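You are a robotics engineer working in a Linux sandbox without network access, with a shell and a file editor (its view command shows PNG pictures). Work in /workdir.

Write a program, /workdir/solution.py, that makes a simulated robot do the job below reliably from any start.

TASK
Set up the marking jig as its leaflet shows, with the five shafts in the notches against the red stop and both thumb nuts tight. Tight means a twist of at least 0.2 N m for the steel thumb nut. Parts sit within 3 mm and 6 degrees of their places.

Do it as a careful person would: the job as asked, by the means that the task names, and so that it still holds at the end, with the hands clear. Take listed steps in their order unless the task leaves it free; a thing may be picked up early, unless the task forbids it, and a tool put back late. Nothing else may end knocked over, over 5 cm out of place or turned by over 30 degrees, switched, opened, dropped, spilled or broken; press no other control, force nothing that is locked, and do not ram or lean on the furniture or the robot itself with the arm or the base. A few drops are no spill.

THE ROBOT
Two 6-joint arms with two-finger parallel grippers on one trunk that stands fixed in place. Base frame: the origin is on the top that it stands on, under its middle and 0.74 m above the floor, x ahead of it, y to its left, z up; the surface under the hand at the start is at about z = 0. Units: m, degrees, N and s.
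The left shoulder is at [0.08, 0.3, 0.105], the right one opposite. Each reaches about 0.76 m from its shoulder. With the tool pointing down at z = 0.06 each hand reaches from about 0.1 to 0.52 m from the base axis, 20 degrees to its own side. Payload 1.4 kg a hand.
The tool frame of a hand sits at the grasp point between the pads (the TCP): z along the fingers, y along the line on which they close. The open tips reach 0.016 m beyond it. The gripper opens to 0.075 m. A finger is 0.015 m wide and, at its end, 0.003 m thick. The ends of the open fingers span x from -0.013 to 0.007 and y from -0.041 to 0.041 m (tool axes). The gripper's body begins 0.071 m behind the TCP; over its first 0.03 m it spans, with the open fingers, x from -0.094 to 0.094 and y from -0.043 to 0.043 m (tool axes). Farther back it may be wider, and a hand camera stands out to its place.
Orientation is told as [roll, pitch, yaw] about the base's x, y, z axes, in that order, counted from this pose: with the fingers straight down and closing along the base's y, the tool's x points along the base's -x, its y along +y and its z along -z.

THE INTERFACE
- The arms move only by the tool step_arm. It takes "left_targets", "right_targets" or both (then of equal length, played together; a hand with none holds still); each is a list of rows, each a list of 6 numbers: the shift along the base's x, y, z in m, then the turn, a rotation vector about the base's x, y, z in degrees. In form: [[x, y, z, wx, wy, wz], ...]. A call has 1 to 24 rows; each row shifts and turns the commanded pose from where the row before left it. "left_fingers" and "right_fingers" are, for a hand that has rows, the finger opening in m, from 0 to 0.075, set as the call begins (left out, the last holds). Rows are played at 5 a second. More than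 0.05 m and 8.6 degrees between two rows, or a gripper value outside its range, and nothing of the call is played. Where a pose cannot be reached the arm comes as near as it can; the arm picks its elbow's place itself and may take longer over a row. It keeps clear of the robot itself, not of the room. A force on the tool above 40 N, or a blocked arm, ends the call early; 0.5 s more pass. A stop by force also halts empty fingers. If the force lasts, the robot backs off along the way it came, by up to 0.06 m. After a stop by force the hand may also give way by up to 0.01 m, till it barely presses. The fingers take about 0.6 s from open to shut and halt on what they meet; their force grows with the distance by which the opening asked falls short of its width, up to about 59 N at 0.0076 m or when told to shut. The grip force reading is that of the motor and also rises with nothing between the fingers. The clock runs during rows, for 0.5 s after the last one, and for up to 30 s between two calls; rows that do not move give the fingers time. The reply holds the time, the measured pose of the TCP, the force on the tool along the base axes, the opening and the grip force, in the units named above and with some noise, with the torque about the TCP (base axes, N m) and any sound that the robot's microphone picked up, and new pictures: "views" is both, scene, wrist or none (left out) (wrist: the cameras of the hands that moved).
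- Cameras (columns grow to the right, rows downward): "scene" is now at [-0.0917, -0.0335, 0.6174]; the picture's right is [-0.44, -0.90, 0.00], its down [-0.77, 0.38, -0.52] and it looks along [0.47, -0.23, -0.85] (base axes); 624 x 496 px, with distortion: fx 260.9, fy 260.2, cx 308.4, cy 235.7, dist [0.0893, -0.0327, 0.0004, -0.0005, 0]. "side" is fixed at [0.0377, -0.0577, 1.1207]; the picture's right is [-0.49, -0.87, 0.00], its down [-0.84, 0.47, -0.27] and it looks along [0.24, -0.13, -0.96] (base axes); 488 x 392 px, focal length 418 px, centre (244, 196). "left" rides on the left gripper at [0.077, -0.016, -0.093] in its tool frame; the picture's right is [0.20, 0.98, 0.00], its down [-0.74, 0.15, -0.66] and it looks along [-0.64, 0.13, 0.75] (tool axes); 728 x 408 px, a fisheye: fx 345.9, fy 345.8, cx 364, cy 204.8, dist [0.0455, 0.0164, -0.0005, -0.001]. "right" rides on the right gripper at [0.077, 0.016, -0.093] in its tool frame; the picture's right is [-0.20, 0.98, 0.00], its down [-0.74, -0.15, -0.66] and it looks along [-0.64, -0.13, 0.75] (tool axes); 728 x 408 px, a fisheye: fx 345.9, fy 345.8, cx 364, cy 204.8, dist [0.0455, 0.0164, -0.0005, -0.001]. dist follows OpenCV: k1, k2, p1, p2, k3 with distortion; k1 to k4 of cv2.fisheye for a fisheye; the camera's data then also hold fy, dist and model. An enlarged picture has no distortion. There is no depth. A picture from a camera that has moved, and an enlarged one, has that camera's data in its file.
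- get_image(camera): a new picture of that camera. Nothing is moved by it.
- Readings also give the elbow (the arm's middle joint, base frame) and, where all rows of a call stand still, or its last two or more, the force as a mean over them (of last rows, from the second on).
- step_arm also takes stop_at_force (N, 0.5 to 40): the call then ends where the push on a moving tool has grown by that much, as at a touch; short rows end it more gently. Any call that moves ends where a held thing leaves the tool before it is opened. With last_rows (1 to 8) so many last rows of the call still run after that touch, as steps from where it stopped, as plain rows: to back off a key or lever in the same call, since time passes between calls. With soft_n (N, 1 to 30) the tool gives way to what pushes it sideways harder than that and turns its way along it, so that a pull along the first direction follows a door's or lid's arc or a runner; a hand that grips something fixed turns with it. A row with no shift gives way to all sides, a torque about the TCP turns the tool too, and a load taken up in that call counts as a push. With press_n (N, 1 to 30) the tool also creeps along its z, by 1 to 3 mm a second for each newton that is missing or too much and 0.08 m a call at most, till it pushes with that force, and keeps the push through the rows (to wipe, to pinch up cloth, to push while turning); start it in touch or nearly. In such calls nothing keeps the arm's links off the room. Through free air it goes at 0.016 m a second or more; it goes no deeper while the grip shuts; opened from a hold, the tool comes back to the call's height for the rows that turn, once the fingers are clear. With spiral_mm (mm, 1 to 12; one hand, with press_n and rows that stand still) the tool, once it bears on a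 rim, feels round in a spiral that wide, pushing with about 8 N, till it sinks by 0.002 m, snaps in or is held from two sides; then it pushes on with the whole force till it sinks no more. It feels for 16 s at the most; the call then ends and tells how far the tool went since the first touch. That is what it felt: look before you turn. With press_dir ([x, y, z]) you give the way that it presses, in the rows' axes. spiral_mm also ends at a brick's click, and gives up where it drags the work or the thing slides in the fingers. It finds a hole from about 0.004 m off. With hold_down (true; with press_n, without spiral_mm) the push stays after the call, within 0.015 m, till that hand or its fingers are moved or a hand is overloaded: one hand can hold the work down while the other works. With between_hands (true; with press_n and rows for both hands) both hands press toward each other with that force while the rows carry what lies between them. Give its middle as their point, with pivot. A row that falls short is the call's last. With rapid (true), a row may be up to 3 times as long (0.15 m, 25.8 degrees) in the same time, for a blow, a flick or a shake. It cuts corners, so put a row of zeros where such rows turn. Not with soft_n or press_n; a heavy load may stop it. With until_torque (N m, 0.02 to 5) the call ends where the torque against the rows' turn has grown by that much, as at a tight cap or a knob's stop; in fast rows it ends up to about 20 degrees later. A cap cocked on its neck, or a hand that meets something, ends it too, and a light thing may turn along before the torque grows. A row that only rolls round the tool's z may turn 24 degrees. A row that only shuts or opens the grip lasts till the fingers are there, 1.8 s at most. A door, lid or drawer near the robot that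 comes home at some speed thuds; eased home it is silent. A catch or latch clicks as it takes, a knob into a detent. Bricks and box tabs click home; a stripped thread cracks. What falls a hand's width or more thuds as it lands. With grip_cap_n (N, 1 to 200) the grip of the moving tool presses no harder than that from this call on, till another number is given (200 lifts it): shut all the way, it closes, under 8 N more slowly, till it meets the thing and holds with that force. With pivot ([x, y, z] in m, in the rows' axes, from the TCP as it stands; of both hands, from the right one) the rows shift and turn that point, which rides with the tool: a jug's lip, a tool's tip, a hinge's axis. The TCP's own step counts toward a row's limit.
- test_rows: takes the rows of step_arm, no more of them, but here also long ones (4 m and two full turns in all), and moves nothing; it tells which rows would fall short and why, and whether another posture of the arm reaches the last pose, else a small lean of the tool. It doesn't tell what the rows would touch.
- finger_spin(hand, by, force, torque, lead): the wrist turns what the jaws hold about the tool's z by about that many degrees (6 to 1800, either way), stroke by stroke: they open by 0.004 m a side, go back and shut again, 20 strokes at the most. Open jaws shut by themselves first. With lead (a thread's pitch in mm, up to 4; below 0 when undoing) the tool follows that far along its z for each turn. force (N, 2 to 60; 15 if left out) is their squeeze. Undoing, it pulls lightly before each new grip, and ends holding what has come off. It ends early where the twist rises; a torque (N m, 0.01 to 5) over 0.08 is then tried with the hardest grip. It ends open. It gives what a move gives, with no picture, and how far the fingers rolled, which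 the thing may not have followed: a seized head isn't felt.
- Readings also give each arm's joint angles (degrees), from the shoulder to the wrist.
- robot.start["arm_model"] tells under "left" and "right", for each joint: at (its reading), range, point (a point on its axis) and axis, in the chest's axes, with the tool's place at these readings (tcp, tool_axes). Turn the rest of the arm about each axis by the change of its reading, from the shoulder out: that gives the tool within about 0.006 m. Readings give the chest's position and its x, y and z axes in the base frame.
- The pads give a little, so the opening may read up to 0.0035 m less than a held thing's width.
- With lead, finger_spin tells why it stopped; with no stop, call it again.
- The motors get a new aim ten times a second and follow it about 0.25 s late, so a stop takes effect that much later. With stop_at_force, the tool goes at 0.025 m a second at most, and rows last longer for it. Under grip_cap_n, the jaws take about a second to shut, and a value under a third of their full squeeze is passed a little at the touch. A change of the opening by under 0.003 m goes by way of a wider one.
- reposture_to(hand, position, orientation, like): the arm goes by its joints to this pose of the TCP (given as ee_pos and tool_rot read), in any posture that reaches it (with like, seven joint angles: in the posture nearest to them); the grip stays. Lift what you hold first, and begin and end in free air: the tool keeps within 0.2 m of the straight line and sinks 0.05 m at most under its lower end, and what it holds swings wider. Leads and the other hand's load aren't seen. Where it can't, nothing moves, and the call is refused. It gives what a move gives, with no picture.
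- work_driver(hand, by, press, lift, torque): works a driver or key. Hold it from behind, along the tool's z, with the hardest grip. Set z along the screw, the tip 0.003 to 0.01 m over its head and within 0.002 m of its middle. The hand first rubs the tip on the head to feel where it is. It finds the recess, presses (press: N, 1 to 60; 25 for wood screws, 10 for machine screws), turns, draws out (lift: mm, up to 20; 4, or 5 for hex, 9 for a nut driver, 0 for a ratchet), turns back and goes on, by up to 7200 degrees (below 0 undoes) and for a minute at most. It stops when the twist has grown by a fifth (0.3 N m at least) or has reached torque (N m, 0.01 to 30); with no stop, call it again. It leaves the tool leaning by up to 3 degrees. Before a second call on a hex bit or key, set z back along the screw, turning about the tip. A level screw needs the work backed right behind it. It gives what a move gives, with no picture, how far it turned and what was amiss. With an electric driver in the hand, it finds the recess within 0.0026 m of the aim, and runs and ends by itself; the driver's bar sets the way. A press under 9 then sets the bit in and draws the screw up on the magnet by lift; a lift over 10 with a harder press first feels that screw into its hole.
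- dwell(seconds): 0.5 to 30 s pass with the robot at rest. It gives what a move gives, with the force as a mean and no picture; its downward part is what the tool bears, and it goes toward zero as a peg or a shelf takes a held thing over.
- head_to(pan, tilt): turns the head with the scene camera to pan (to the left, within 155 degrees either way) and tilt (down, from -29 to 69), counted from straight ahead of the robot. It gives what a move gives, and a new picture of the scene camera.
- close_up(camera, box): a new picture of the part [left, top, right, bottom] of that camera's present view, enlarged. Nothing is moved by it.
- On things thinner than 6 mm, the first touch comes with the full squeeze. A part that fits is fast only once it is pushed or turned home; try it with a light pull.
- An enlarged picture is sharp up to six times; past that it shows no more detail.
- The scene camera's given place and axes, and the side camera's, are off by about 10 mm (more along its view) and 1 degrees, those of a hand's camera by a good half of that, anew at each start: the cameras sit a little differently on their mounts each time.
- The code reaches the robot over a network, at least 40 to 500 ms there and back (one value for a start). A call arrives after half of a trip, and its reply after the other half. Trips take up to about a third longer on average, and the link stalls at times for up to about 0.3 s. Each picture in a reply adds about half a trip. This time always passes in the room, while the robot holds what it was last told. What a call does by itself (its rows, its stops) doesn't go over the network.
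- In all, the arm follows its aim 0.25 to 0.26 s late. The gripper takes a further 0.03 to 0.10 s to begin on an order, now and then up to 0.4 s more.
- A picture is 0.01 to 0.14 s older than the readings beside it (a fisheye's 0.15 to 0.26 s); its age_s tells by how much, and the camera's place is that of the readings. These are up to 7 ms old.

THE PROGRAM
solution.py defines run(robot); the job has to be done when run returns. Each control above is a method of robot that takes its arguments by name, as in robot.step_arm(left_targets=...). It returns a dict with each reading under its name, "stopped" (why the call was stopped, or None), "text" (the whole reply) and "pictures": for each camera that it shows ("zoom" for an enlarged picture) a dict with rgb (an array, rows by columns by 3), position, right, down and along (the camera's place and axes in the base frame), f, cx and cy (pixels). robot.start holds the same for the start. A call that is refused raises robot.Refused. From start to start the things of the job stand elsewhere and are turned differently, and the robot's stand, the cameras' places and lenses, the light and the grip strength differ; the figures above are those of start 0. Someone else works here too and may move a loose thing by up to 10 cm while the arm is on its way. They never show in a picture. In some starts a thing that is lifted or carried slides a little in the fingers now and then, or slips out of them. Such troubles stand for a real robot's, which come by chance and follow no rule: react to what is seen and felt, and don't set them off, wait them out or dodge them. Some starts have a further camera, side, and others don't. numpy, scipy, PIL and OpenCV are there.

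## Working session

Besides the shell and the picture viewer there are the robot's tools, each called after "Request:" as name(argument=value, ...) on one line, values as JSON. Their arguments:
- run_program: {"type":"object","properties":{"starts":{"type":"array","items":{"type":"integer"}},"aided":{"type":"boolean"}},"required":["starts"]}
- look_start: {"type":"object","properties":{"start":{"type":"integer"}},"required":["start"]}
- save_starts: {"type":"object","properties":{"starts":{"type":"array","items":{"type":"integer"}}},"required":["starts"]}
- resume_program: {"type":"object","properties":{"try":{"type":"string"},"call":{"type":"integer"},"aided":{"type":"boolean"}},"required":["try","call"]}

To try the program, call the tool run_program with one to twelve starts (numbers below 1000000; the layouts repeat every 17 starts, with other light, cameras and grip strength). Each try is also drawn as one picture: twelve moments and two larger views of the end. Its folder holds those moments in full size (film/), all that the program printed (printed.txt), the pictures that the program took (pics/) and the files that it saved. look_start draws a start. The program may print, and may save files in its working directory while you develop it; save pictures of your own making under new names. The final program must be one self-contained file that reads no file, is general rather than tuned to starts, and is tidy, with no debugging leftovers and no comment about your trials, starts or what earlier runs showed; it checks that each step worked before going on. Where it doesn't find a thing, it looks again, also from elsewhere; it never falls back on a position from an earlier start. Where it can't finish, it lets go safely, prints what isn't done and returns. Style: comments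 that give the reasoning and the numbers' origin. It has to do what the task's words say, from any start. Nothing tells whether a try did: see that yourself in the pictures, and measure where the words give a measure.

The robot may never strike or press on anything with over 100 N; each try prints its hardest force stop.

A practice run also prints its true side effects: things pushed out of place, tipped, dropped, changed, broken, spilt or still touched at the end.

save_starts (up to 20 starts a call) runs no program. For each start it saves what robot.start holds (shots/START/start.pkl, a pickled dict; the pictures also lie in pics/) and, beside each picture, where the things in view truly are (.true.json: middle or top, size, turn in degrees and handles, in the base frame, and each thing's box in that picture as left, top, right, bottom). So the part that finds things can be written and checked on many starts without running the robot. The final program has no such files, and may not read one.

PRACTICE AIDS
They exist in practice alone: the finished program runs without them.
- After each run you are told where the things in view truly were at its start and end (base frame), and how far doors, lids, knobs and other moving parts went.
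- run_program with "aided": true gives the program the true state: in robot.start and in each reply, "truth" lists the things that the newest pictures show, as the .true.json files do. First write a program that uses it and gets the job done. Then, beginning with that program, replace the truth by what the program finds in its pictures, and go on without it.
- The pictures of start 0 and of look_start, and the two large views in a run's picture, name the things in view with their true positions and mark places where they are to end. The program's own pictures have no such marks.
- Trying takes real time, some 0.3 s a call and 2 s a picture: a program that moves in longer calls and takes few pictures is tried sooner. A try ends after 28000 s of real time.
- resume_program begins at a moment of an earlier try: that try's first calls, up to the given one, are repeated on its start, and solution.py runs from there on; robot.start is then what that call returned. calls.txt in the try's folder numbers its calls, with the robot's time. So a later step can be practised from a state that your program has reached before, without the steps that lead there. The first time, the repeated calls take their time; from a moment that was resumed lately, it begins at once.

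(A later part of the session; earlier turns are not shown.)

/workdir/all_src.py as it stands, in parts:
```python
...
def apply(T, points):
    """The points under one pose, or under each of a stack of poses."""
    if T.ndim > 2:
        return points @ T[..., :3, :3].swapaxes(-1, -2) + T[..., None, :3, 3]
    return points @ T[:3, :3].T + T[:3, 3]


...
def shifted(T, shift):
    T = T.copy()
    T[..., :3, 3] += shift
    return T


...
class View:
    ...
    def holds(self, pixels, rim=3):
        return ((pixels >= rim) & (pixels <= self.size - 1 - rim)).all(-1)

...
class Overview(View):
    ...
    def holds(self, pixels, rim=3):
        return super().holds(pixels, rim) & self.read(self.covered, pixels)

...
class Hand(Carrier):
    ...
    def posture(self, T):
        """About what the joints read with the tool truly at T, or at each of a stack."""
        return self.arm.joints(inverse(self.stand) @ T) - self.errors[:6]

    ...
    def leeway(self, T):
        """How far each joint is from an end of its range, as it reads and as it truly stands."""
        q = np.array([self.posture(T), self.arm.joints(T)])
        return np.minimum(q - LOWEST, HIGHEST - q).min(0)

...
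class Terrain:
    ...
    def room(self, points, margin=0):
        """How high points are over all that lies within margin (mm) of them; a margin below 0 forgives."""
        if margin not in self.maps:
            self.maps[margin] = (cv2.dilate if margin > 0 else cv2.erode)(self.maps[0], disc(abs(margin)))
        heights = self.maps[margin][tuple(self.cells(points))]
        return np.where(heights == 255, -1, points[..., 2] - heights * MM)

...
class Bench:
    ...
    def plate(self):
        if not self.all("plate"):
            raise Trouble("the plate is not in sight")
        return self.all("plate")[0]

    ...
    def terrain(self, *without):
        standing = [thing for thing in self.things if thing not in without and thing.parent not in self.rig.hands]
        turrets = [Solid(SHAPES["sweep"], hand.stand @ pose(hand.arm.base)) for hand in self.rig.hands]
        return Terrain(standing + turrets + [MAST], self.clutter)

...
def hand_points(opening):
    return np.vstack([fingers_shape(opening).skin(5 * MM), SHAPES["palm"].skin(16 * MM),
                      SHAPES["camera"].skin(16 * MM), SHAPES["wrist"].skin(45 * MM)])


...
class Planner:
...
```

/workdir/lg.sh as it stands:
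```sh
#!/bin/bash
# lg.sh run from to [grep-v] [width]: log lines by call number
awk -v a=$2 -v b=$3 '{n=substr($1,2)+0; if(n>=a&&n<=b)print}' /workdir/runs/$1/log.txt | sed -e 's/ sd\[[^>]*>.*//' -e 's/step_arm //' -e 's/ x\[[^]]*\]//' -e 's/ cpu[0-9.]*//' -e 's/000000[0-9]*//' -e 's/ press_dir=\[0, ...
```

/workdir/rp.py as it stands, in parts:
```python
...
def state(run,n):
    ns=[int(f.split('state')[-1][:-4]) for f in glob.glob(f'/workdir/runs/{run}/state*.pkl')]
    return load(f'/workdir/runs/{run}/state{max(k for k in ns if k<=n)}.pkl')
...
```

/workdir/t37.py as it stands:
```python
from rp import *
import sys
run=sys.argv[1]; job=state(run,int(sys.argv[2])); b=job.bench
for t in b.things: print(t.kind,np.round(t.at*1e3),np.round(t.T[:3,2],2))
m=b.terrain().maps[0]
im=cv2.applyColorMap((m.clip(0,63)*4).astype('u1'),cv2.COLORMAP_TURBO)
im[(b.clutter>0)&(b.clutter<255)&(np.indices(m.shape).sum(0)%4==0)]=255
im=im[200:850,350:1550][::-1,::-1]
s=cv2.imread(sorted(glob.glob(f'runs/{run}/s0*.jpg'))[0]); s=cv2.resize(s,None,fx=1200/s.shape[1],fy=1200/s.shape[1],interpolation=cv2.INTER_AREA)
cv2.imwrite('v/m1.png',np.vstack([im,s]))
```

View /workdir/v/m1.png

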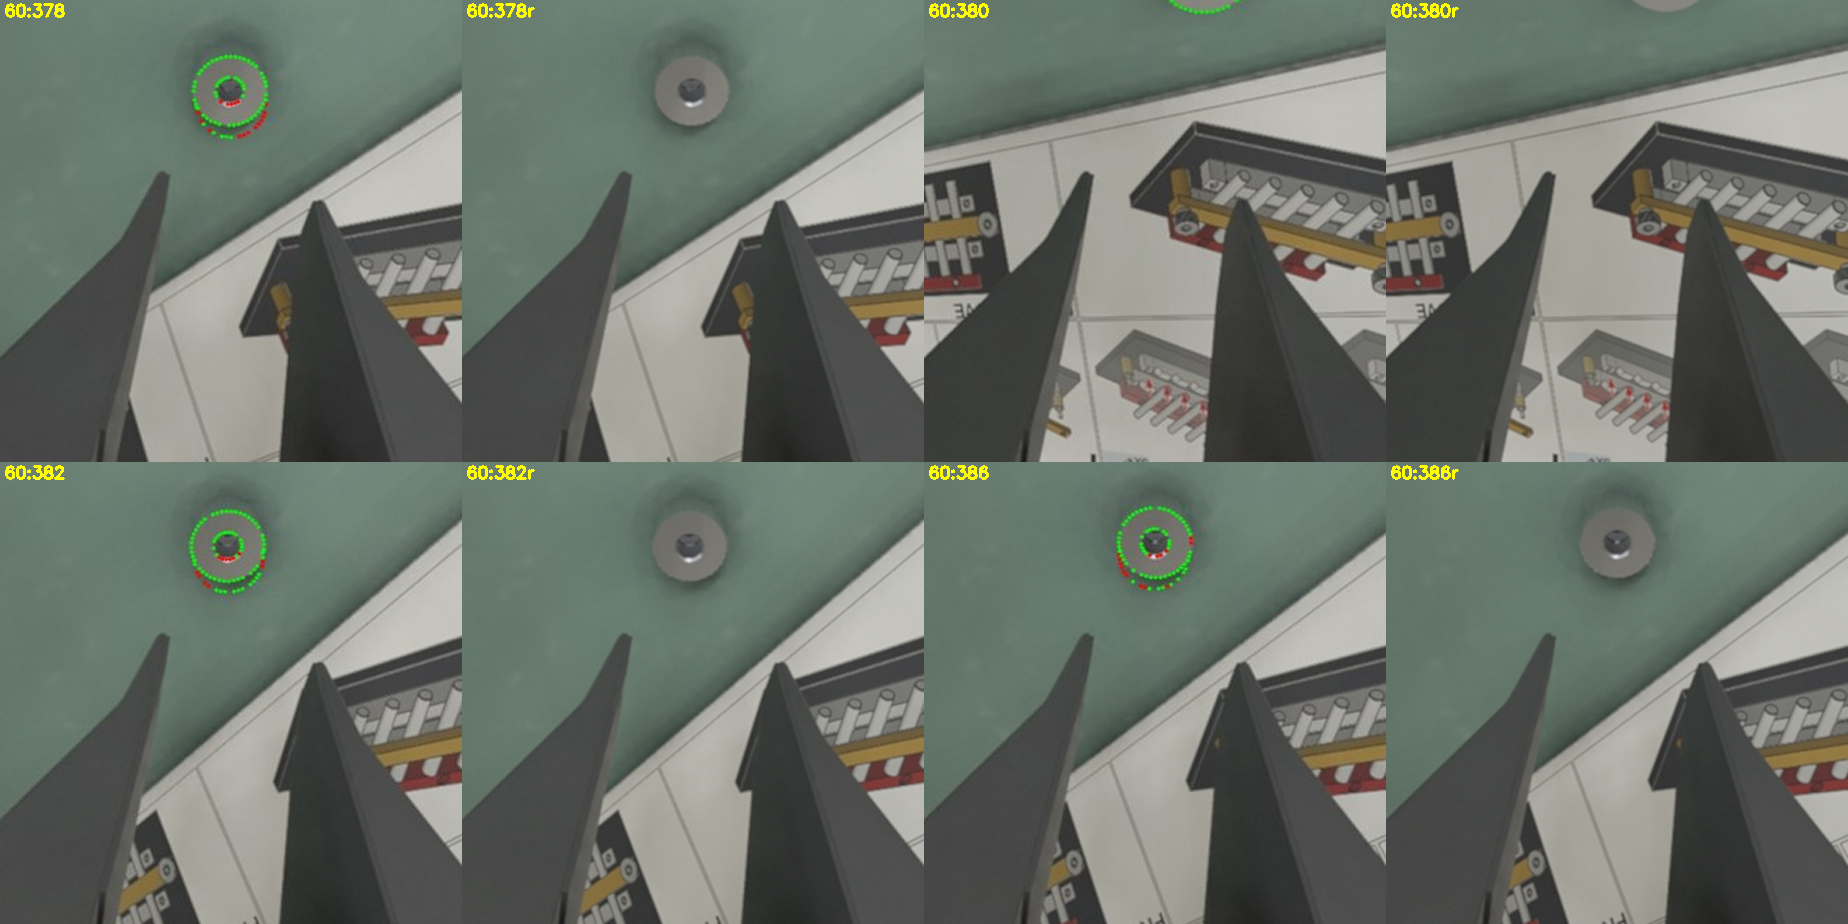

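```bash
cd /workdir; export OMP_NUM_THREADS=1; ls runs/020_start59/state*; grep -E 'LEG' runs/020_start59/log.txt | cut -c1-150; cat > t45.py <<'EOF'
from rp import *
import sys
job=state('020_start59',int(sys.argv[1])); b=job.bench
seat=SEATS[int(sys.argv[2])]; T=b.plate.T@seat.T; print(np.round(T[:3,3]*1e3),[np.round(h.stand@np.r_[h.arm.base,1]*1e3) for h in job.rig.hands])
part=[p for p in b.loose if p.kind==seat.kind][0]; P=Planner(b,part)
poses,costs,turns=holds(seat.kind); tools=(T@turns[:,None]@poses).reshape(-1,4,4); rise=(seat.travel+8)*MM
ok=(tools[:,2,2]<-np.cos(70*DEG)); tools=tools[ok]
for h in job.rig.hands:
    l0=h.leeway(tools)/DEG; l1=h.leeway(shifted(tools,rise*Z))/DEG; lee=np.minimum(l0,l1)
    pts=apply(tools,hand_points(GRIPS[seat.kind].width+10)); room=P.terrain.room(pts,2)/MM
    bad=np.maximum(-lee.min(1),0)+np.maximum(-room.min(1),0)*0.5
    print(h.name)
    for i in np.argsort(bad)[:10]:
        k=room[i].argmin(); print(' lean',round(np.degrees(np.arccos(-tools[i,2,2]))),'q',np.round(h.posture(tools[i])/DEG),'lee',np.round(lee[i].min(),1),lee[i].argmin(),'room',np.round(room[i].min(),1),'at',np.round(pts[i,k]*1e3),'tool',np.round(hand_points(GRIPS[seat.kind].width+10)[k]*1e3))
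EOF
python3 t45.py 200 6; python3 t45.py 200 14;  python3 t45.py 200 13 | head -4; python3 t37.py 020_start59 200 > /dev/null
```

```text
runs/020_start59/state0.pkl
runs/020_start59/state112.pkl
runs/020_start59/state136.pkl
runs/020_start59/state157.pkl
runs/020_start59/state169.pkl
runs/020_start59/state180.pkl
runs/020_start59/state191.pkl
runs/020_start59/state20.pkl
runs/020_start59/state202.pkl
runs/020_start59/state213.pkl
runs/020_start59/state224.pkl
runs/020_start59/state23.pkl
runs/020_start59/state235.pkl
runs/020_start59/state47.pkl
runs/020_start59/state71.pkl
runs/020_start59/state91.pkl
[20 13s] LEG dowel right cost0.0 last=True from[385 -55 21] tilt0 to[295 -363 22] tilt0 grip[-1 1 18] cpu70
[23 50s] LEG dowel right cost0.0 last=True from[385 -55 21] tilt0 to[295 -363 22] tilt0 grip[-1 1 18] cpu71
[47 84s] LEG dowel right cost0.1 last=True from[440 -45 21] tilt8 to[205 -354 23] tilt7 grip[-1 2 18] cpu76
[71 115s] LEG stop right cost0.0 last=True from[309 -565 13] tilt0 to[250 -358 31] tilt0 grip[-1 0 11] cpu80
[91 141s] LEG rail right cost0.2 last=True from[112 -550 11] tilt0 to[253 -324 27] tilt0 grip[1 0 7] cpu85
[112 169s] LEG rail right cost0.4 last=True from[402 -681 11] tilt7 to[258 -277 27] tilt8 grip[-0 0 8] cpu90
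[136 206s] LEG sleeve right cost0.2 last=True from[225 24 15] tilt1 to[359 -311 32] tilt0 grip[-0 -1 15] cpu95
[ 153. -291.   32.] [array([  60.,  300.,    0., 1000.]), array([  64., -303.,    6., 1000.])]
left
 lean 53 q [-72.  51.  59.  32. -39. -39.] lee 5.6 2 room -15.6 at [ 212. -183.   12.] tool [ 96. -14. -69.]
 lean 53 q [-75.  44.  74.  15. -28. -23.] lee 24.3 2 room -15.6 at [ 221. -186.   12.] tool [ 96.  28. -69.]
 lean 53 q [-72.  52.  59.  31. -39. -39.] lee 6.1 2 room -19.6 at [ 211. -185.    8.] tool [ 96. -14. -69.]
 lean 53 q [-72.  52.  59.  31. -39. -39.] lee 6.9 2 room -20.7 at [ 211. -184.    7.] tool [ 96. -14. -69.]
 lean 53 q [-75.  44.  74.  15. -28. -23.] lee 25.0 2 room -20.8 at [ 221. -187.    7.] tool [ 96.  28. -69.]
 lean 53 q [-65.  65.  47.  49. -50. 114.] lee -4.2 2 room -19.1 at [ 217. -179.    9.] tool [-96.  45. -66.]
 lean 53 q [-66.  65.  47.  49. -50. 114.] lee -4.4 2 room -19.9 at [ 214. -182.    8.] tool [-96.  45. -66.]
 lean 53 q [-66.  65.  47.  49. -50. 114.] lee -4.0 2 room -21.0 at [ 214. -181.    7.] tool [-96.  45. -66.]
 lean 60 q [-73.  41.  85.   0. -31. -20.] lee 37.4 2 room -29.4 at [ 220. -191.   -3.] tool [ 96.  28. -69.]
 lean 53 q [-72.  52.  61.  29. -39. -39.] lee 9.7 2 room -29.6 at [ 212. -183.   -2.] tool [ 96. -14. -69.]
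right
 lean 23 q [ 17.  -3. 135.  72.  -2.   2.] lee -2.7 3 room -3.3 at [ 126. -303.  139.] tool [ 67.  -0. -69.]
 lean 23 q [  1.  -3. 135.  72.   3. -11.] lee -2.7 3 room -3.3 at [ 125. -274.  139.] tool [ 67.  14. -69.]
 lean 23 q [  9.  -3. 134.  72.   0.  -5.] lee -2.7 3 room -3.3 at [ 119. -268.  139.] tool [ 67.  28. -69.]
 lean 30 q [ 27.   4. 133.  74.  -6.   6.] lee -4.4 3 room -0.3 at [ 131. -291.  142.] tool [ 67.  14. -69.]
 lean 30 q [ 18.   5. 132.  74.  -3.   1.] lee -4.8 3 room -0.3 at [ 126. -272.  142.] tool [ 67.  28. -69.]
 lean 23 q [  9.  -3. 135.  71.   0.  -5.] lee -2.1 3 room -6.2 at [ 113. -255.  136.] tool [ 67.  42. -69.]
 lean 23 q [  9.  -3. 135.  71.   0.  -5.] lee -2.0 3 room -6.8 at [ 116. -269.  135.] tool [ 67.  28. -69.]
 lean 30 q [ 18.   5. 133.  73.  -3.   1.] lee -4.0 3 room -3.4 at [ 129. -286.  139.] tool [ 67.  14. -69.]
 lean 38 q [ 27.  12. 131.  75.  -7.   5.] lee -5.8 3 room -1.0 at [ 121. -263.  141.] tool [ 67.  42. -69.]
 lean 38 q [ 28.  12. 130.  76.  -7.   5.] lee -6.4 3 room 2.7 at [ 189. -279.   41.] tool [-26. -14. -11.]
[ 153. -291.   67.] [array([  60.,  300.,    0., 1000.]), array([  64., -303.,    6., 1000.])]
left
 lean 53 q [-72.  51.  54.  37. -40. -39.] lee 10.6 2 room 12.3 at [ 224. -190.   40.] tool [ 96.   0. -69.]
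 lean 53 q [-72.  51.  52.  38. -39. -39.] lee 8.4 2 room 16.0 at [ 211. -185.   44.] tool [ 96. -14. -69.]
 lean 53 q [-72.  51.  53.  38. -40. -39.] lee 9.4 2 room 14.6 at [ 212. -183.   43.] tool [ 96. -14. -69.]
 lean 60 q [-71.  46.  66.  23. -45. -35.] lee 23.3 2 room 1.5 at [ 197. -180.   28.] tool [ 96. -28. -69.]
 lean 53 q [-65.  64.  43.  55. -50. 114.] lee -0.2 2 room 9.4 at [ 218. -179.   37.] tool [-96.  45. -66.]
 lean 60 q [-71.  46.  66.  22. -45. -35.] lee 24.0 2 room -1.1 at [ 198. -179.   27.] tool [ 96. -28. -69.]
 lean 60 q [-65.  62.  51.  44. -57. 117.] lee 0.0 5 room -1.7 at [ 212. -183.   26.] tool [-96.  45. -66.]
 lean 53 q [-65.  64.  42.  56. -50. 114.] lee -1.2 2 room 12.7 at [ 216. -180.   41.] tool [-96.  45. -66.]
 lean 53 q [-66.  64.  42.  55. -50. 114.] lee -1.3 2 room 12.2 at [ 215. -181.   40.] tool [-96.  45. -66.]
 lean 60 q [-65.  62.  51.  44. -57. 117.] lee 0.1 5 room -2.7 at [ 212. -183.   25.] tool [-96.  45. -66.]
right
 lean 23 q [ 17.  -7. 130.  80.  -3.   2.] lee 0.1 3 room 22.5 at [ 130. -286.  165.] tool [ 52.  14. -69.]
 lean 23 q [ 17.  -6. 130.  79.  -2.   2.] lee 0.8 3 room 23.2 at [ 166. -308.   62.] tool [ -4. -21.  16.]
 lean 8 q [  9. -22. 135.  76.   0.  -4.] lee 4.5 3 room 11.3 at [ 122. -268.  153.] tool [ 37.  28. -69.]
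 lean 8 q [  9. -22. 135.  76.   0.  -4.] lee 4.2 3 room 12.7 at [ 122. -268.  155.] tool [ 37.  28. -69.]
 lean 0 q [  9. -31. 138.  75.   0.  -4.] lee 5.7 3 room 8.1 at [ 124. -268.  150.] tool [ 23.  28. -69.]
 lean 0 q [  9. -30. 137.  74.   0.  -4.] lee 6.5 3 room 7.6 at [ 112. -255.  150.] tool [ 37.  42. -69.]
 lean 0 q [  9. -31. 138.  75.   0.  -4.] lee 5.9 3 room 8.5 at [ 128. -281.  151.] tool [ 23.  14. -69.]
 lean 0 q [  9. -31. 138.  74.   0.  -4.] lee 6.2 3 room 7.0 at [ 128. -281.  149.] tool [ 23.  14. -69.]
 lean 0 q [ -1. -32. 138.  75.   0. -24.] lee 5.7 3 room 7.1 at [ 123. -265.  149.] tool [ 37.  14. -69.]
 lean 15 q [  9. -14. 133.  78.   0.  -4.] lee 2.1 3 room 19.3 at [ 118. -269.  161.] tool [ 52.  28. -69.]
[ 360. -310.   66.] [array([  60.,  300.,    0., 1000.]), array([  64., -303.,    6., 1000.])]
left
 lean 60 q [-67.  56.  53.  13.  14.   9.] lee 9.6 2 room 10.7 at [ 263. -238.   27.] tool [ 96. -28. -69.]
 lean 60 q [-67.  56.  51.  14.  14.   9.] lee 8.3 2 room 12.3 at [ 264. -239.   28.] tool [ 96. -28. -69.]
```

View /workdir/v/m1.png

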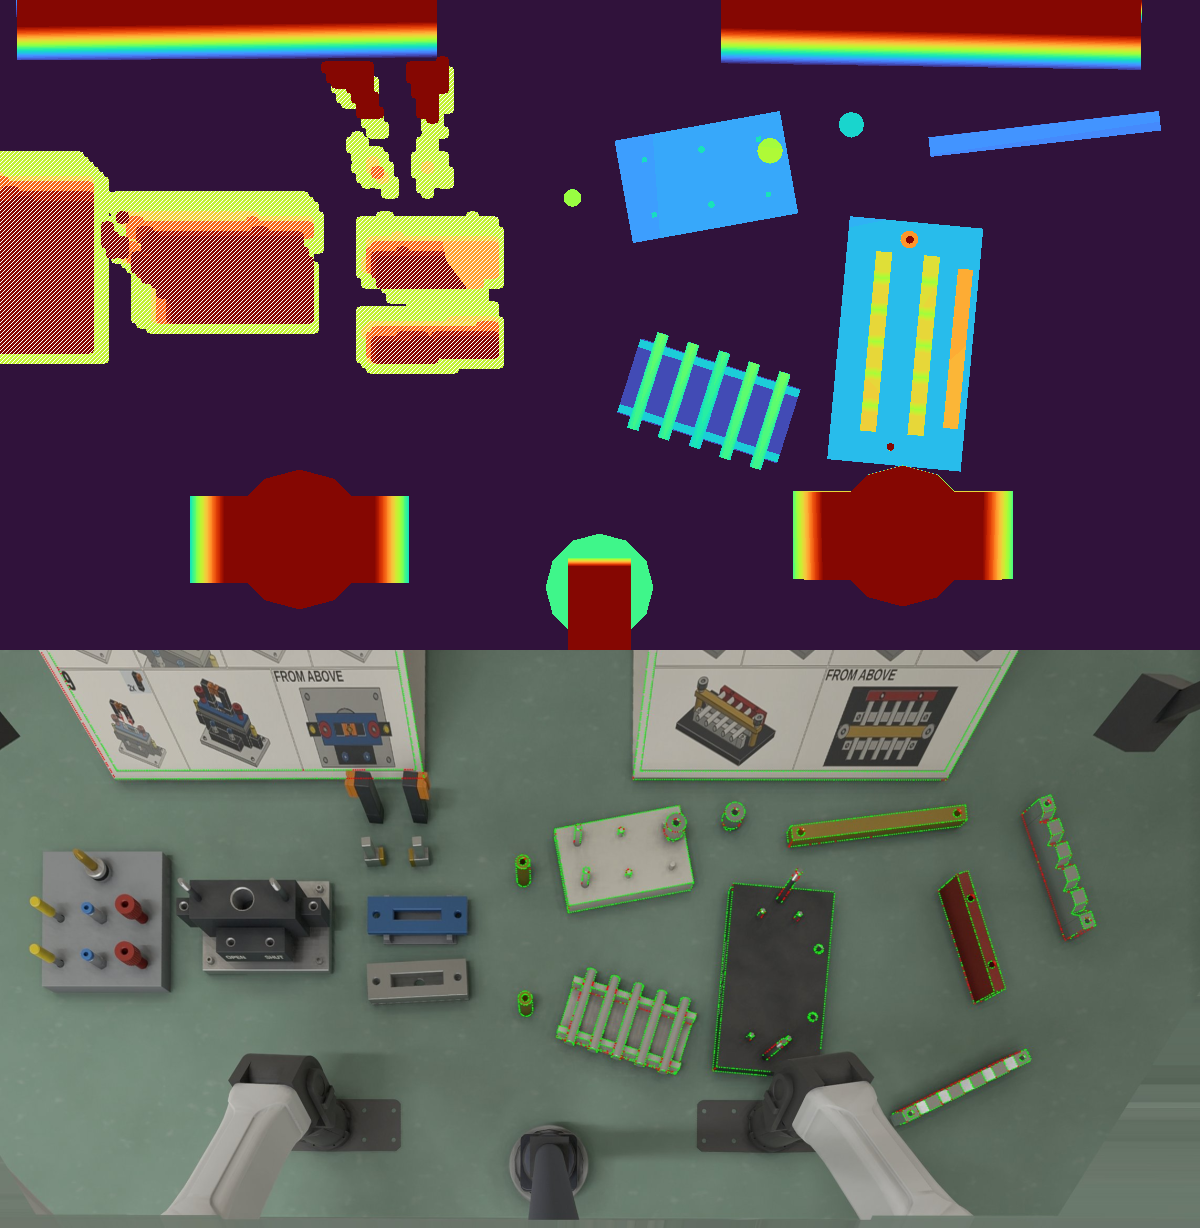

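```bash
cd /workdir; grep -E 'LEG|TROUBLE|SITS' runs/020_start65/log.txt | cut -c1-170 | tail -22 | head -14; ./lg.sh 020_start65 345 358 "orient\|see plate" 200 | tail -22
```

```text
[329 522s] SITS True 1.1
[329 522s] LEG shaft right cost0.4 last=True from[331 -126 40] tilt0 to[330 -126 40] tilt0 grip[-0 11 1] cpu138
[333 527s] SITS True 1.0
[333 527s] LEG shaft right cost0.4 last=True from[331 -158 40] tilt0 to[331 -158 40] tilt0 grip[0 11 -1] cpu139
[337 531s] SITS True 1.0
[337 531s] LEG shaft right cost0.4 last=True from[332 -190 40] tilt0 to[331 -190 40] tilt0 grip[-11 -0 1] cpu141
[341 535s] SITS True 1.2
[341 535s] LEG nut right cost0.1 last=False from[462 -29 21] tilt14 to[190 -110 11] tilt3 grip[-2 -1 13] cpu149
[354 564s] TROUBLE the move was stopped: stopped in row 2 (right hand): the held thing left the tool; the commanded pose is now the measured one
[368 574s] LEG bar right cost0.6 last=True from[453 -120 6] tilt1 to[328 -126 51] tilt0 grip[16 0 12] cpu169
[389 616s] SITS True 1.7
[389 616s] LEG nut right cost1.8 last=True from[406 37 12] tilt17 to[328 -23 66] tilt45 grip[-6 -0 10] cpu174
[471 746s] TROUBLE the nut does not catch its thread
[494 775s] LEG nut right cost0.1 last=True from[226 -471 9] tilt7 to[327 -22 66] tilt7 grip[-1 1 13] cpu206
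[350] see board s0.84 n265 z0.4 off[0.1 0.1 -0.0 0.0 -0.1 -0.0]
[350] see bar s0.90 n306 z0.5 off[0.1 0.0 -0.0 -0.0 -0.0 0.0]
[350] see stop s0.29 n102 z0.7 off[-0.1 0.1 0.1 -0.0 -0.0 -0.0]
[350] SET_DOWN
[350] look tool[458.5 -30.2 54.6] held[-1.5 -0.3 11.3] z[-0.24 0.00 -0.97] nut@plate[-96.5 129.1 44.8] z[-0.009 -0.007 1.000] TRUE[-96.0 128.0 45.0] tilt0
[351] .  r13[-276.9 -74.0 10.9 -12.8 13.1 27.1] ->[174.0 -111.1 75.9][2.3 0.8 60.2] F[0 1 0] M[0.00 0.00 -0.02] w24.8 stops so far: 1
[352] see nut* s0.81 n100 z0.4 off[0.1 0.1 -0.2 0.3 -0.1 0.0]
[352] see rail s0.84 n247 z1.1 off[-0.5 -0.1 -0.4 0.0 -0.0 -0.0]
[352] see rail s0.86 n182 z0.7 off[-0.0 -0.0 0.1 -0.0 -0.1 -0.0]
[352] see rack s0.50 n131 z0.2 off[0.1 0.0 -0.0 -0.0 0.0 -0.0]
[352] look tool[190.1 -109.1 76.4] held[-1.7 -0.3 11.5] z[-0.24 -0.00 -0.97] nut@plate[-19.8 -143.4 64.5] z[-0.255 0.150 0.955] TRUE[-19.0 -144.0 65.0] tilt17
[353] .  r5[-0.9 -0.6 -47.5 -0.8 0.3 -0.0] ->[173.1 -112.9 28.3][2.4 1.7 60.4] F[-1 -0 1] M[-0.02 -0.01 -0.05] w0.2 stops so far: 1
[354] .  r2[0.9 1.6 4.4 0.5 -0.5 -0.2] ->[172.8 -112.8 28.6][2.3 1.8 60.6] F[1 1 1] M[0.00 0.01 0.01] w0.2 STOPPED stopped in row 2 (right hand): the held thing left the tool stops so far: 1
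[354] TROUBLE the move was stopped: stopped in row 2 (right hand): the held thing left the tool
[354] RECOVER
[354] SAVED recover
[354] UNLOAD
[355] . f=0.0 r3 ->[172.8 -112.9 28.6][2.2 1.8 60.5] F[0 0 0] M[0.00 0.00 -0.04] w0.2 stops so far: 1
[356] .  r24[63.8 -127.7 481.0 95.5 -59.6 -39.2] ->[234.7 -240.2 509.5][-177.2 -69.7 -163.3] F[0 0 2] M[0.09 -0.01 -0.02] w0.2 stops so far: 1
[357] .  r4[10.0 -61.0 -0.0 0.9 0.1 -18.9] ->[246.9 -300.1 507.6][-179.5 -69.9 179.7] F[-0 1 2] M[-0.04 0.03 -0.05] w0.2 stops so far: 1
[357] SURVEY
[358] . head_to pan=0 tilt=60 stops so far: 1
```

```bash
cd /workdir; ./lg.sh 020_start65 389 425 "orient\|see plate\|see s[htl]\|see bar\|see rail\|see board\|see rack" 210 | sed 's/ stops so far.*//'; echo ...; ./lg.sh 020_start65 468 495 "orient\|see plate\|see s[htl]\|see bar\|see rail\|see board\|see rack\|THINGS" 210 | sed 's/ stops so far.*//'
```

```text
[389] SITS True 1.7
[389] SAVED leg
[389] LEG nut right cost1.8 last=True from[406 37 12] tilt17 to[328 -23 66] tilt45 grip[-6 -0 10]
[389] look tool[327.4 -112.5 92.1] bar@plate[-0.0 -5.1 50.5] z[0.007 0.010 1.000] TRUE[1.0 -5.0 51.0] tilt0
[390] . f=0.036 r8[79.9 142.5 12.8 18.1 0.9 -3.9] ->[398.8 22.6 110.8][-1.9 -20.7 86.8] F[-0 -2 0] M[0.00 -0.03 0.04] w36.4
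[391] identify 0.77@71 0.74@70 0.68@63 0.65@63 0.59@9 0.57@16 0.56@14
[391] see nut s0.62 n83 z0.5 off[-0.5 -0.0 0.2 0.2 0.0 0.3]
[391] look tool[407.9 28.2 105.7] nut@plate[-163.0 73.2 12.4] z[0.884 -0.065 0.463] TRUE[-163.0 73.0 12.0] tilt67
[392] .  r3[-3.2 3.4 -57.2 0.7 0.7 1.1] ->[395.3 27.9 50.4][-0.6 -21.3 87.2] F[2 2 0] M[-0.04 -0.02 -0.01] w36.4
[393] see nut s0.72 n90 z0.6 off[-0.1 0.5 -0.2 0.1 0.1 0.5]
[393] PICK
[393] look tool[404.7 32.6 45.3] nut@plate[-163.5 73.1 12.2] z[0.886 -0.057 0.461] TRUE[-163.0 73.0 12.0] tilt67
[394] .  r3[-0.4 -1.9 -27.4 -0.3 0.3 0.4] ->[393.7 26.2 26.5][-0.3 -21.2 87.4] F[-1 0 0] M[-0.02 -0.01 -0.05] w36.4
[395] .  r2[2.5 0.9 2.2 0.2 -0.7 0.1] ->[394.3 27.1 26.2][-0.6 -21.2 87.7] F[-2 -2 -0] M[0.02 0.03 -0.03] w36.4
[396] . f=0.0 r3 ->[394.8 27.1 27.0][-0.7 -21.3 88.0] F[-1 -1 -1] M[-0.02 -0.03 -0.02] w24.0
[397] .  r5[-0.1 -0.4 22.6 0.1 -0.1 0.0] ->[395.2 26.3 42.9][-0.2 -20.8 87.8] F[1 -1 -1] M[-0.02 -0.02 -0.03] w24.0
[398] .  r2[-0.7 0.6 7.8 0.4 -0.4 0.0] ->[394.3 26.9 50.7][-0.8 -21.3 88.1] F[1 1 0] M[0.02 0.00 -0.01] w24.0
[399] identify 0.86@64 0.85@65 0.84@68 0.59@45 0.59@43 0.48@39 0.44@143
[399] see nut* s0.83 n67 z0.8 off[-0.5 0.1 -0.1 0.4 -0.6 -0.8]
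[399] START_NUT
[399] look tool[403.4 31.6 45.1] held[-2.5 -0.1 11.6] z[0.71 0.02 -0.70] nut@plate[-163.4 71.7 35.4] z[0.887 -0.073 0.456] TRUE[-163.0 72.0 35.0] tilt67
[400] .  r18[-89.3 -53.8 71.2 -54.2 -48.9 70.1] ->[305.3 -26.7 122.1][-1.7 42.8 170.5] F[-0 2 -1] M[0.00 0.05 0.00] w24.0
[401] see nut* s0.86 n70 z1.3 off[0.2 -0.0 -0.6 -0.2 1.5 0.0]
[401] look tool[319.2 -20.4 120.6] held[-2.8 -0.1 12.2] z[0.73 0.01 -0.68] nut@plate[-104.1 -7.2 110.8] z[-0.003 0.041 0.999] TRUE[-104.0 -7.0 111.0] tilt5
[402] .  r4[1.2 -1.1 -35.9 -0.0 -2.3 -0.4] ->[307.1 -28.3 91.0][-2.6 44.8 169.5] F[0 -0 1] M[0.00 0.01 0.03] w24.0
[403] see nut* s0.85 n71 z1.1 off[0.0 0.0 -0.4 -0.2 1.2 0.2]
[403] look tool[321.3 -22.0 89.5] held[-3.1 -0.1 12.5] z[0.74 0.01 -0.67] nut@plate[-102.4 -4.5 79.9] z[-0.001 0.028 1.000] TRUE[-103.0 -5.0 80.0] tilt3
[404] .  r2[-0.7 0.3 -3.0 0.0 -1.6 -0.2] ->[306.4 -25.6 88.0][-4.2 46.6 168.6] F[0 -0 -0] M[0.01 -0.01 0.00] w24.0
[405] .  r2[-0.0 -2.6 0.9 -0.8 0.4 -0.5] ->[305.6 -30.7 86.3][-1.5 46.5 170.0] F[1 -3 -1] M[0.05 0.03 0.04] w24.1
[406] .  r2[0.7 3.2 2.8 1.4 -0.2 0.1] ->[307.4 -23.7 89.9][-4.7 46.7 167.9] F[1 -0 -0] M[0.11 -0.01 0.01] w24.1
[407] .  r2[-1.5 -5.4 -2.7 -1.5 0.6 -0.1] ->[305.7 -31.2 87.9][-1.5 46.4 169.8] F[-1 -1 2] M[-0.02 -0.01 -0.01] w24.1
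[408] .  r2[0.7 5.0 1.1 1.4 -0.4 0.3] ->[305.6 -27.5 88.5][-3.2 46.4 168.8] F[1 0 -0] M[-0.04 -0.01 0.01] w24.1
[409] .  r2[-0.1 0.2 -8.9 -0.3 0.1 -0.0] ->[306.2 -27.6 84.9][-2.9 47.1 169.0] F[0 0 4] M[-0.07 0.28 -0.02] w24.1
[410] . press_n=3 r4 ->[306.5 -28.0 84.9][-2.9 47.3 168.9] F[-0 0 4] M[-0.09 0.23 0.01] w24.1
[411] . press_n=3 r5[1.1 0.7 -2.9 -0.8 1.5 -30.9] ->[307.1 -28.9 80.3][-0.6 46.9 140.6] F[-1 -3 3] M[0.11 0.20 0.06] w24.1
[412] .  r5[0.3 -0.1 22.3 0.3 -0.1 0.1] ->[307.0 -27.9 81.8][-0.5 45.2 139.8] F[-1 -3 -3] M[-0.09 -0.25 0.06] w24.1
[413] .  r2[0.2 -0.3 6.7 -0.2 0.1 -0.0] ->[306.7 -27.4 82.2][-0.5 44.6 139.4] F[-0 -2 -6] M[-0.13 -0.25 0.07] w24.1
[414] .  r5[0.1 -2.2 1.2 0.7 -1.5 30.4] ->[306.5 -27.5 86.6][-3.0 45.1 168.2] F[3 6 -5] M[0.05 -0.17 -0.11] w24.1
[415] see nut* s0.88 n73 z0.8 off[-0.2 0.0 -0.2 -0.2 0.0 0.1]
[415] look tool[320.4 -20.6 83.9] held[-3.4 -0.1 12.6] z[0.74 0.00 -0.67] nut@plate[-103.9 -5.0 74.5] z[0.001 0.024 1.000] TRUE[-104.0 -5.0 74.0] tilt0
[416] see nut* s0.88 n72 z0.4 off[-0.0 0.0 -0.2 -0.1 0.1 0.1]
[416] look tool[320.3 -20.4 83.7] held[-3.6 -0.2 12.7] z[0.75 0.00 -0.67] nut@plate[-103.9 -5.0 74.5] z[-0.000 0.028 1.000] TRUE[-104.0 -5.0 74.0] tilt0
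[417] .  r2[-0.6 -0.7 2.4 -0.0 -1.6 0.7] ->[305.9 -28.4 96.6][-3.8 47.3 168.8] F[1 2 -1] M[0.06 0.02 0.03] w24.1
[418] .  r2[-0.2 -0.1 -10.4 -0.3 1.0 -0.6] ->[306.8 -29.9 91.1][-3.2 47.1 168.8] F[-0 -2 -0] M[0.00 0.00 0.04] w24.1
[419] .  r2[-0.5 2.4 -0.6 0.4 0.2 -0.0] ->[305.8 -28.8 89.0][-3.2 47.0 168.6] F[-0 -1 -1] M[0.00 0.02 0.04] w24.1
[420] .  r2[-0.6 -1.5 -8.8 -0.4 0.1 -0.0] ->[306.0 -27.6 85.3][-3.5 47.1 168.6] F[-0 1 2] M[-0.13 0.29 0.02] w23.9
[421] . press_n=3 r4 ->[306.3 -28.0 85.1][-3.7 47.7 168.4] F[-1 -0 3] M[-0.08 0.22 -0.02] w23.9
[422] . press_n=3 r5[1.1 0.1 -4.0 -0.8 1.6 -30.7] ->[307.1 -29.4 80.5][-1.2 47.4 140.2] F[-0 -2 2] M[0.06 0.24 0.06] w23.9
[423] .  r5[0.3 -0.1 22.3 0.3 -0.1 0.1] ->[306.8 -28.2 81.8][-1.1 45.5 139.3] F[-0 -2 -4] M[-0.10 -0.21 0.06] w23.9
[424] .  r2[0.2 -0.3 6.7 -0.2 0.1 -0.0] ->[306.3 -27.7 82.2][-0.9 44.7 138.9] F[1 -3 -6] M[-0.02 -0.29 0.14] w23.9
[425] .  r5[0.3 -2.2 1.6 0.6 -1.6 30.3] ->[306.1 -27.3 86.6][-3.4 45.3 168.3] F[3 5 -5] M[0.04 0.00 -0.01] w23.9
...
[468] .  r2[-0.4 -0.8 3.0 0.2 0.4 0.9] ->[304.8 -27.6 85.9][-4.1 46.6 168.0] F[7 5 -5] M[-0.10 -0.28 -0.02] w24.2
[469] .  r2[-0.1 -0.7 3.3 0.1 -0.8 -0.5] ->[304.6 -27.8 86.4][-4.0 46.6 168.0] F[7 5 -7] M[-0.07 -0.27 -0.01] w24.2
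[470] .  r2[-0.1 -0.8 1.1 -0.2 -0.5 -0.2] ->[304.5 -27.9 86.2][-3.9 46.6 167.9] F[8 3 -6] M[-0.02 -0.24 0.08] w24.2
[471] .  r2[0.2 -0.2 1.9 0.1 -0.6 -0.0] ->[304.6 -28.0 86.5][-4.0 46.7 168.0] F[8 4 -7] M[-0.09 -0.14 -0.02] w24.2
[471] TROUBLE the nut does not catch its thread
[471] RECOVER
[471] SAVED recover
[472] .  r2[-9.8 9.2 -20.0 5.1 1.7 1.6] ->[303.2 -26.9 87.0][-11.9 47.8 161.9] F[9 3 -0] M[-0.05 -0.02 0.08] w24.2
[472] UNLOAD
[473] . f=0.0 r3 ->[303.2 -26.9 87.0][-11.9 47.8 161.9] F[10 3 -1] M[-0.02 0.06 0.07] w24.2
[474] .  r5[0.5 0.6 21.8 0.1 -0.0 0.0] ->[291.2 -31.8 97.7][-7.1 46.6 166.5] F[0 0 -1] M[-0.05 -0.05 -0.02] w24.2
[475] .  r3[13.2 4.7 14.7 3.0 -2.2 -1.2] ->[300.9 -25.9 110.4][-12.1 47.0 161.6] F[-0 0 -1] M[-0.01 0.02 0.02] w24.2
[476] .  r24[-52.0 -442.0 -57.7 18.3 16.2 -146.7] ->[252.4 -466.9 56.8][-3.3 27.6 19.2] F[-4 1 -1] M[-0.04 -0.05 0.12] w24.2
[477] .  r5[-43.5 -18.2 3.2 1.2 1.7 -20.8] ->[210.0 -485.6 59.8][-2.0 29.2 -0.9] F[-1 -0 0] M[-0.01 0.03 0.04] w24.2
[479] . press_n=2 r24 ->[209.2 -486.2 19.1][-1.9 29.3 -1.0] F[1 0 4] M[0.00 -0.10 -0.04] w24.2
[479] LET_GO
[480] . f=0.036 r3 ->[209.1 -485.9 20.0][-1.8 29.4 -0.9] F[-0 1 0] M[-0.04 0.00 0.00] w36.4
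[481] .  r3[1.7 -0.8 37.9 -0.3 -0.4 0.0] ->[209.1 -485.3 47.2][-1.8 29.3 -1.0] F[0 -1 -1] M[-0.02 -0.04 -0.03] w36.4
[482] .  r24[18.8 105.1 465.5 -57.8 -121.8 25.9] ->[228.6 -382.4 515.5][-139.4 -62.7 114.9] F[-0 -2 -0] M[-0.02 -0.01 0.04] w36.4
[483] .  r6[18.3 80.8 -2.2 17.1 -3.2 27.8] ->[247.1 -300.6 512.7][-179.7 -69.6 179.9] F[-1 -1 -1] M[0.01 0.03 0.01] w36.4
[483] SURVEY
[484] . head_to pan=0 tilt=60
[494] SAVED leg
[494] LEG nut right cost0.1 last=True from[226 -471 9] tilt7 to[327 -22 66] tilt7 grip[-1 1 13]
[495] . f=0.036 r12[70.4 0.2 -334.5 0.1 81.4 0.8] ->[317.8 -299.3 179.9][0.3 -29.4 0.0] F[-3 1 -4] M[-0.04 -0.05 -0.11] w36.4
```

```bash
cd /workdir; grep -E 'THINGS|cand' runs/020_start65/log.txt | sed -e 's/plate.*nut\[/nut[/' | sed -n '/^\[368/p' | cut -c1-200; grep THINGS runs/020_start65/log.txt | grep -o '^\[[0-9]*\|nut\[[^]]*\]' | tr '\n' ' '; python3 - <<'EOF'
import cv2,numpy as np
im=cv2.imread('/workdir/runs/020_start65/s0368.jpg'); print(im.shape); cv2.imwrite('/workdir/v/m1.png',im[200:,700:1900])
EOF
```

```text
[368 574s]     cand nut 0.67 s0.63 [27 -261 13] z[-0.62 0.78 -0.01]
[368 574s]     cand nut 0.57 s0.58 [418 385 12] z[0.77 0.06 0.63]
[368 574s]     cand nut 0.51 s0.43 [419 443 10] z[0.03 0.00 1.00]
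[368 574s] THINGS nut[27 -261 13]
[20 nut[462 -29 21] nut[406 37 12] [368 nut[406 37 12] nut[27 -261 13] [494 nut[27 -260 13] nut[226 -471 9] [620 nut[26 -260 13] nut[326 -22 67] [631 nut[26 -260 13] nut[326 -22 67] [642 nut[25 -259 13] nut[326 -22 67] [653 nut[25 -259 13] nut[326 -22 67] [664 nut[25 -259 13] nut[326 -22 67] [675 nut[25 -259 13] nut[326 -22 67] [686 nut[24 -259 13] nut[326 -22 67] (1100, 2285, 3)
```

View /workdir/v/m1.png

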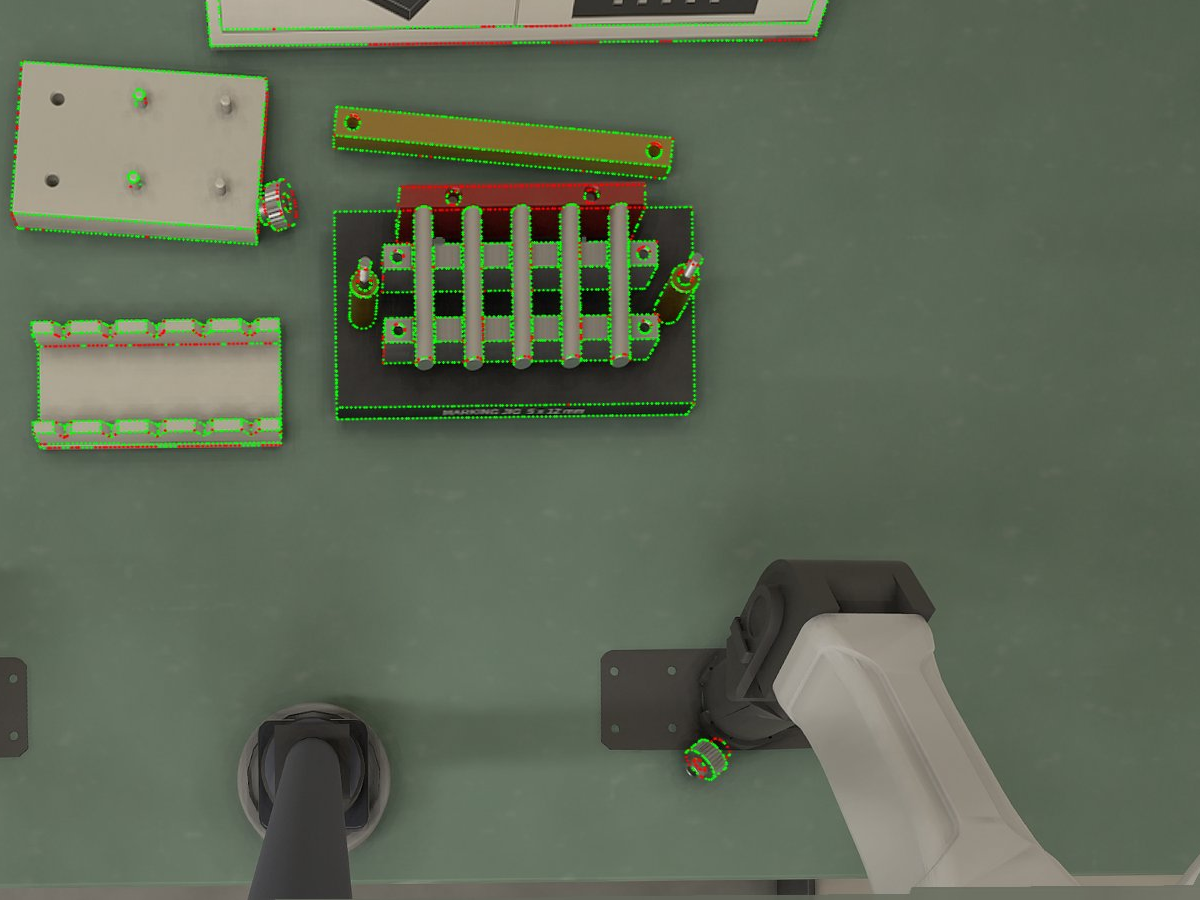

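```bash
cd /workdir; F='orient\|see plate\|see s[htl]\|see bar\|see rail\|see board\|see rack\|THINGS'; ./lg.sh 020_start62 686 712 "$F" 210 | sed 's/ stops so far.*//'; echo ...;  ./lg.sh 020_start62 733 743 "$F" 210 | sed 's/ stops so far.*//'; echo; grep -n "left the tool" runs/018_start38/log.txt | head -2 | cut -c1-60
```

```text
[686] .  r2[-0.3 0.2 0.2 -0.2 -0.4 -5.9] ->[321.8 -248.5 79.2][1.0 3.9 76.0] F[-1 -1 -1] M[0.02 0.10 0.28] w24.7
[687] .  r2[0.2 -0.7 -0.0 -0.2 -0.4 -6.1] ->[321.7 -249.0 79.4][0.5 3.9 69.8] F[-1 -1 -0] M[0.08 0.27 0.28] w24.4
[688] .  r2[-0.1 -0.3 0.1 -0.2 -0.4 -6.0] ->[322.2 -248.1 79.3][0.3 3.8 64.9] F[0 1 -0] M[0.02 0.33 0.46] w24.4
[689] .  r2[0.0 0.2 -0.0 -0.2 -0.3 -5.9] ->[322.1 -248.1 79.4][0.2 4.1 59.8] F[-1 -0 0] M[-0.02 0.02 0.59] w24.4
[689] WRING 0.53
[690] . f=0.036 r3 ->[320.3 -248.5 79.5][0.0 4.0 55.8] F[-1 0 0] M[0.02 -0.03 0.06] w36.2
[691] . f=0.036 r3 ->[320.3 -248.6 79.5][0.0 4.0 55.8] F[-0 0 -1] M[0.00 -0.03 0.06] w36.2
[692] .  r3[-0.6 -0.4 36.9 -0.0 -0.2 -0.0] ->[320.2 -249.2 114.4][0.3 4.5 55.2] F[-2 -1 -2] M[0.01 -0.08 0.04] w36.2
[692] TIGHTEN
[692] SAVED tighten
[693] . f=0.036 r15[1.4 208.2 23.2 2.4 2.6 82.1] ->[320.8 -41.3 140.7][1.9 1.7 136.7] F[-1 -2 -2] M[0.01 -0.02 0.05] w36.2
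[694] see nut s0.80 n88 z1.6 off[0.2 0.2 -1.3 -0.1 0.1 -0.0]
[694] look tool[305.0 -32.9 137.0] nut@plate[-104.0 -5.6 66.3] z[-0.002 -0.005 1.000] TRUE[-104.0 -5.0 67.0] tilt0
[695] .  r4[3.9 -1.1 -34.9 -0.8 -0.3 1.0] ->[323.0 -41.7 106.4][2.4 1.9 137.6] F[-1 -0 1] M[-0.03 0.03 -0.03] w36.2
[696] see nut s0.72 n91 z0.7 off[0.1 0.1 -0.1 -0.1 0.0 -0.0]
[696] look tool[306.1 -33.2 103.6] nut@plate[-104.0 -5.6 66.7] z[-0.003 -0.005 1.000] TRUE[-104.0 -5.0 67.0] tilt0
[697] .  r4[2.5 -0.8 -26.3 -0.2 -0.3 -0.1] ->[325.4 -42.1 81.1][2.0 2.3 137.5] F[0 -1 0] M[-0.01 0.03 -0.04] w36.2
[698] .  r2[-2.9 -0.1 -0.6 -0.2 0.5 0.0] ->[323.9 -43.2 79.4][2.9 2.4 137.8] F[-0 -1 -0] M[0.02 0.01 -0.01] w36.2
[699] . f=0.0 r3 ->[324.4 -42.2 78.8][2.7 2.4 137.8] F[-2 -1 -0] M[0.23 -0.17 0.02] w24.8
[700] .  r2[1.3 1.0 0.5 0.0 -0.4 -6.0] ->[324.7 -42.2 78.9][2.7 2.5 133.5] F[-2 -2 0] M[0.23 -0.20 0.23] w24.5
[701] .  r2[0.1 -0.8 0.4 -0.1 -0.3 -6.1] ->[324.3 -40.8 79.2][2.4 2.7 127.8] F[-1 -0 -0] M[-0.05 -0.06 0.19] w24.4
[702] .  r2[-0.3 0.5 0.0 -0.1 -0.3 -5.9] ->[323.9 -40.0 79.6][2.7 3.0 123.4] F[-1 -2 1] M[0.06 0.04 0.45] w24.3
[703] .  r2[-0.8 -0.1 -0.4 -0.3 -0.1 -5.9] ->[323.6 -39.1 79.8][2.4 3.3 118.2] F[-1 -0 0] M[-0.05 0.07 0.48] w24.5
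[704] .  r2[-0.1 0.4 0.2 -0.1 -0.4 -5.9] ->[323.3 -37.7 79.8][2.0 3.5 111.8] F[1 1 1] M[-0.04 0.13 0.46] w24.7
[705] .  r2[0.1 0.4 -0.2 -0.1 -0.3 -5.9] ->[323.3 -36.2 79.5][1.2 3.4 104.1] F[-2 -1 0] M[-0.11 0.00 0.22] w23.8
[706] .  r2[0.5 0.6 -0.0 0.0 -0.4 -5.9] ->[323.6 -34.9 79.4][0.8 3.0 98.9] F[-2 0 -1] M[0.00 -0.21 0.34] w24.2
[707] .  r2[0.4 0.4 0.5 0.1 -0.5 -5.9] ->[324.6 -33.2 79.5][0.1 2.7 90.7] F[-2 1 -0] M[-0.09 -0.02 -0.09] w22.8
[708] .  r2[1.4 -0.0 -0.5 -0.0 -0.4 -6.0] ->[325.6 -32.0 79.5][-0.1 2.3 84.3] F[-3 -0 0] M[-0.03 -0.06 -0.05] w21.7
[709] .  r2[1.4 0.0 -0.2 0.1 -0.4 -6.0] ->[328.5 -20.7 79.5][0.3 -0.5 78.9] F[-1 1 -1] M[0.06 -0.03 0.01] w0.1 STOPPED stopped in row 2 (right hand): the held thing left the tool
[709] TROUBLE the move was stopped: stopped in row 2 (right hand): the held thing left the tool
[709] RECOVER
[709] SAVED recover
[710] .  r24[9.3 -279.8 258.9 35.3 -54.5 -74.9] ->[337.0 -306.3 335.3][-0.2 -68.8 -0.3] F[1 2 -1] M[-0.02 0.05 -0.04] w0.1
[711] .  r6[-91.5 0.1 173.1 -0.1 -40.0 -0.0] ->[247.3 -308.7 508.2][-178.6 -71.4 177.2] F[-0 0 3] M[-0.01 0.07 -0.03] w0.1
...
[733] . f=0.0 r3 ->[323.8 -41.5 79.5][1.4 2.8 112.3] F[1 1 -0] M[-0.04 -0.07 0.04] w25.1
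[734] .  r2[1.0 -0.5 -2.4 -0.4 0.0 -6.1] ->[324.4 -41.2 79.4][1.4 3.0 108.7] F[-1 -2 0] M[0.04 -0.03 0.35] w25.1
[735] .  r2[-0.7 -0.0 0.1 -0.2 -0.2 -5.9] ->[324.1 -40.1 79.5][1.1 3.2 102.3] F[-1 -1 0] M[0.00 0.00 0.26] w24.8
[736] .  r2[-0.5 0.1 -0.4 -0.2 -0.2 -5.9] ->[324.0 -39.1 79.4][0.6 3.0 96.3] F[-2 -2 -0] M[-0.02 0.09 0.27] w24.5
[737] .  r2[0.0 0.4 0.5 0.0 -0.4 -5.9] ->[324.2 -38.6 79.4][0.2 2.7 92.0] F[-0 -2 -1] M[0.04 0.26 0.40] w24.2
[738] .  r2[-0.0 0.2 0.5 -0.0 -0.4 -5.9] ->[324.4 -37.3 79.3][0.1 2.8 86.5] F[-4 -5 -0] M[-0.06 0.01 0.50] w24.7
[739] .  r2[-0.3 -0.2 -0.6 -0.3 -0.1 -5.9] ->[325.5 -36.2 79.4][-0.4 2.6 78.5] F[-0 1 -0] M[-0.08 -0.06 0.20] w24.2
[740] .  r2[1.1 -0.4 -0.7 -0.1 -0.3 -6.1] ->[326.5 -35.1 79.2][-0.6 2.1 72.3] F[0 0 0] M[-0.03 0.00 0.26] w23.6
[741] .  r2[0.9 -0.2 0.0 0.1 -0.4 -6.0] ->[327.5 -34.6 79.1][-0.8 1.8 67.1] F[-2 -1 0] M[0.11 0.10 0.31] w23.5
[742] .  r2[0.4 0.1 -0.0 0.1 -0.3 -6.0] ->[336.6 -22.5 77.1][-1.0 -2.2 59.3] F[-0 -0 -1] M[0.06 -0.06 0.00] w0.0 STOPPED stopped in row 2 (right hand): the held thing left the tool
[742] TROUBLE the move was stopped: stopped in row 2 (right hand): the held thing left the tool
[742] RECOVER
[742] SAVED recover
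[743] .  r24[-15.6 -278.4 322.6 26.3 -69.8 -57.5] ->[319.7 -305.5 395.5][-1.4 -81.9 1.7] F[1 1 -0] M[0.03 0.04 -0.03] w0.0

1430:[621 1146s]   . step_arm left_fingers=0.0 l3[0.0 0.0 0.
1431:[621 1146s] TROUBLE the move was stopped: stopped in ro
```

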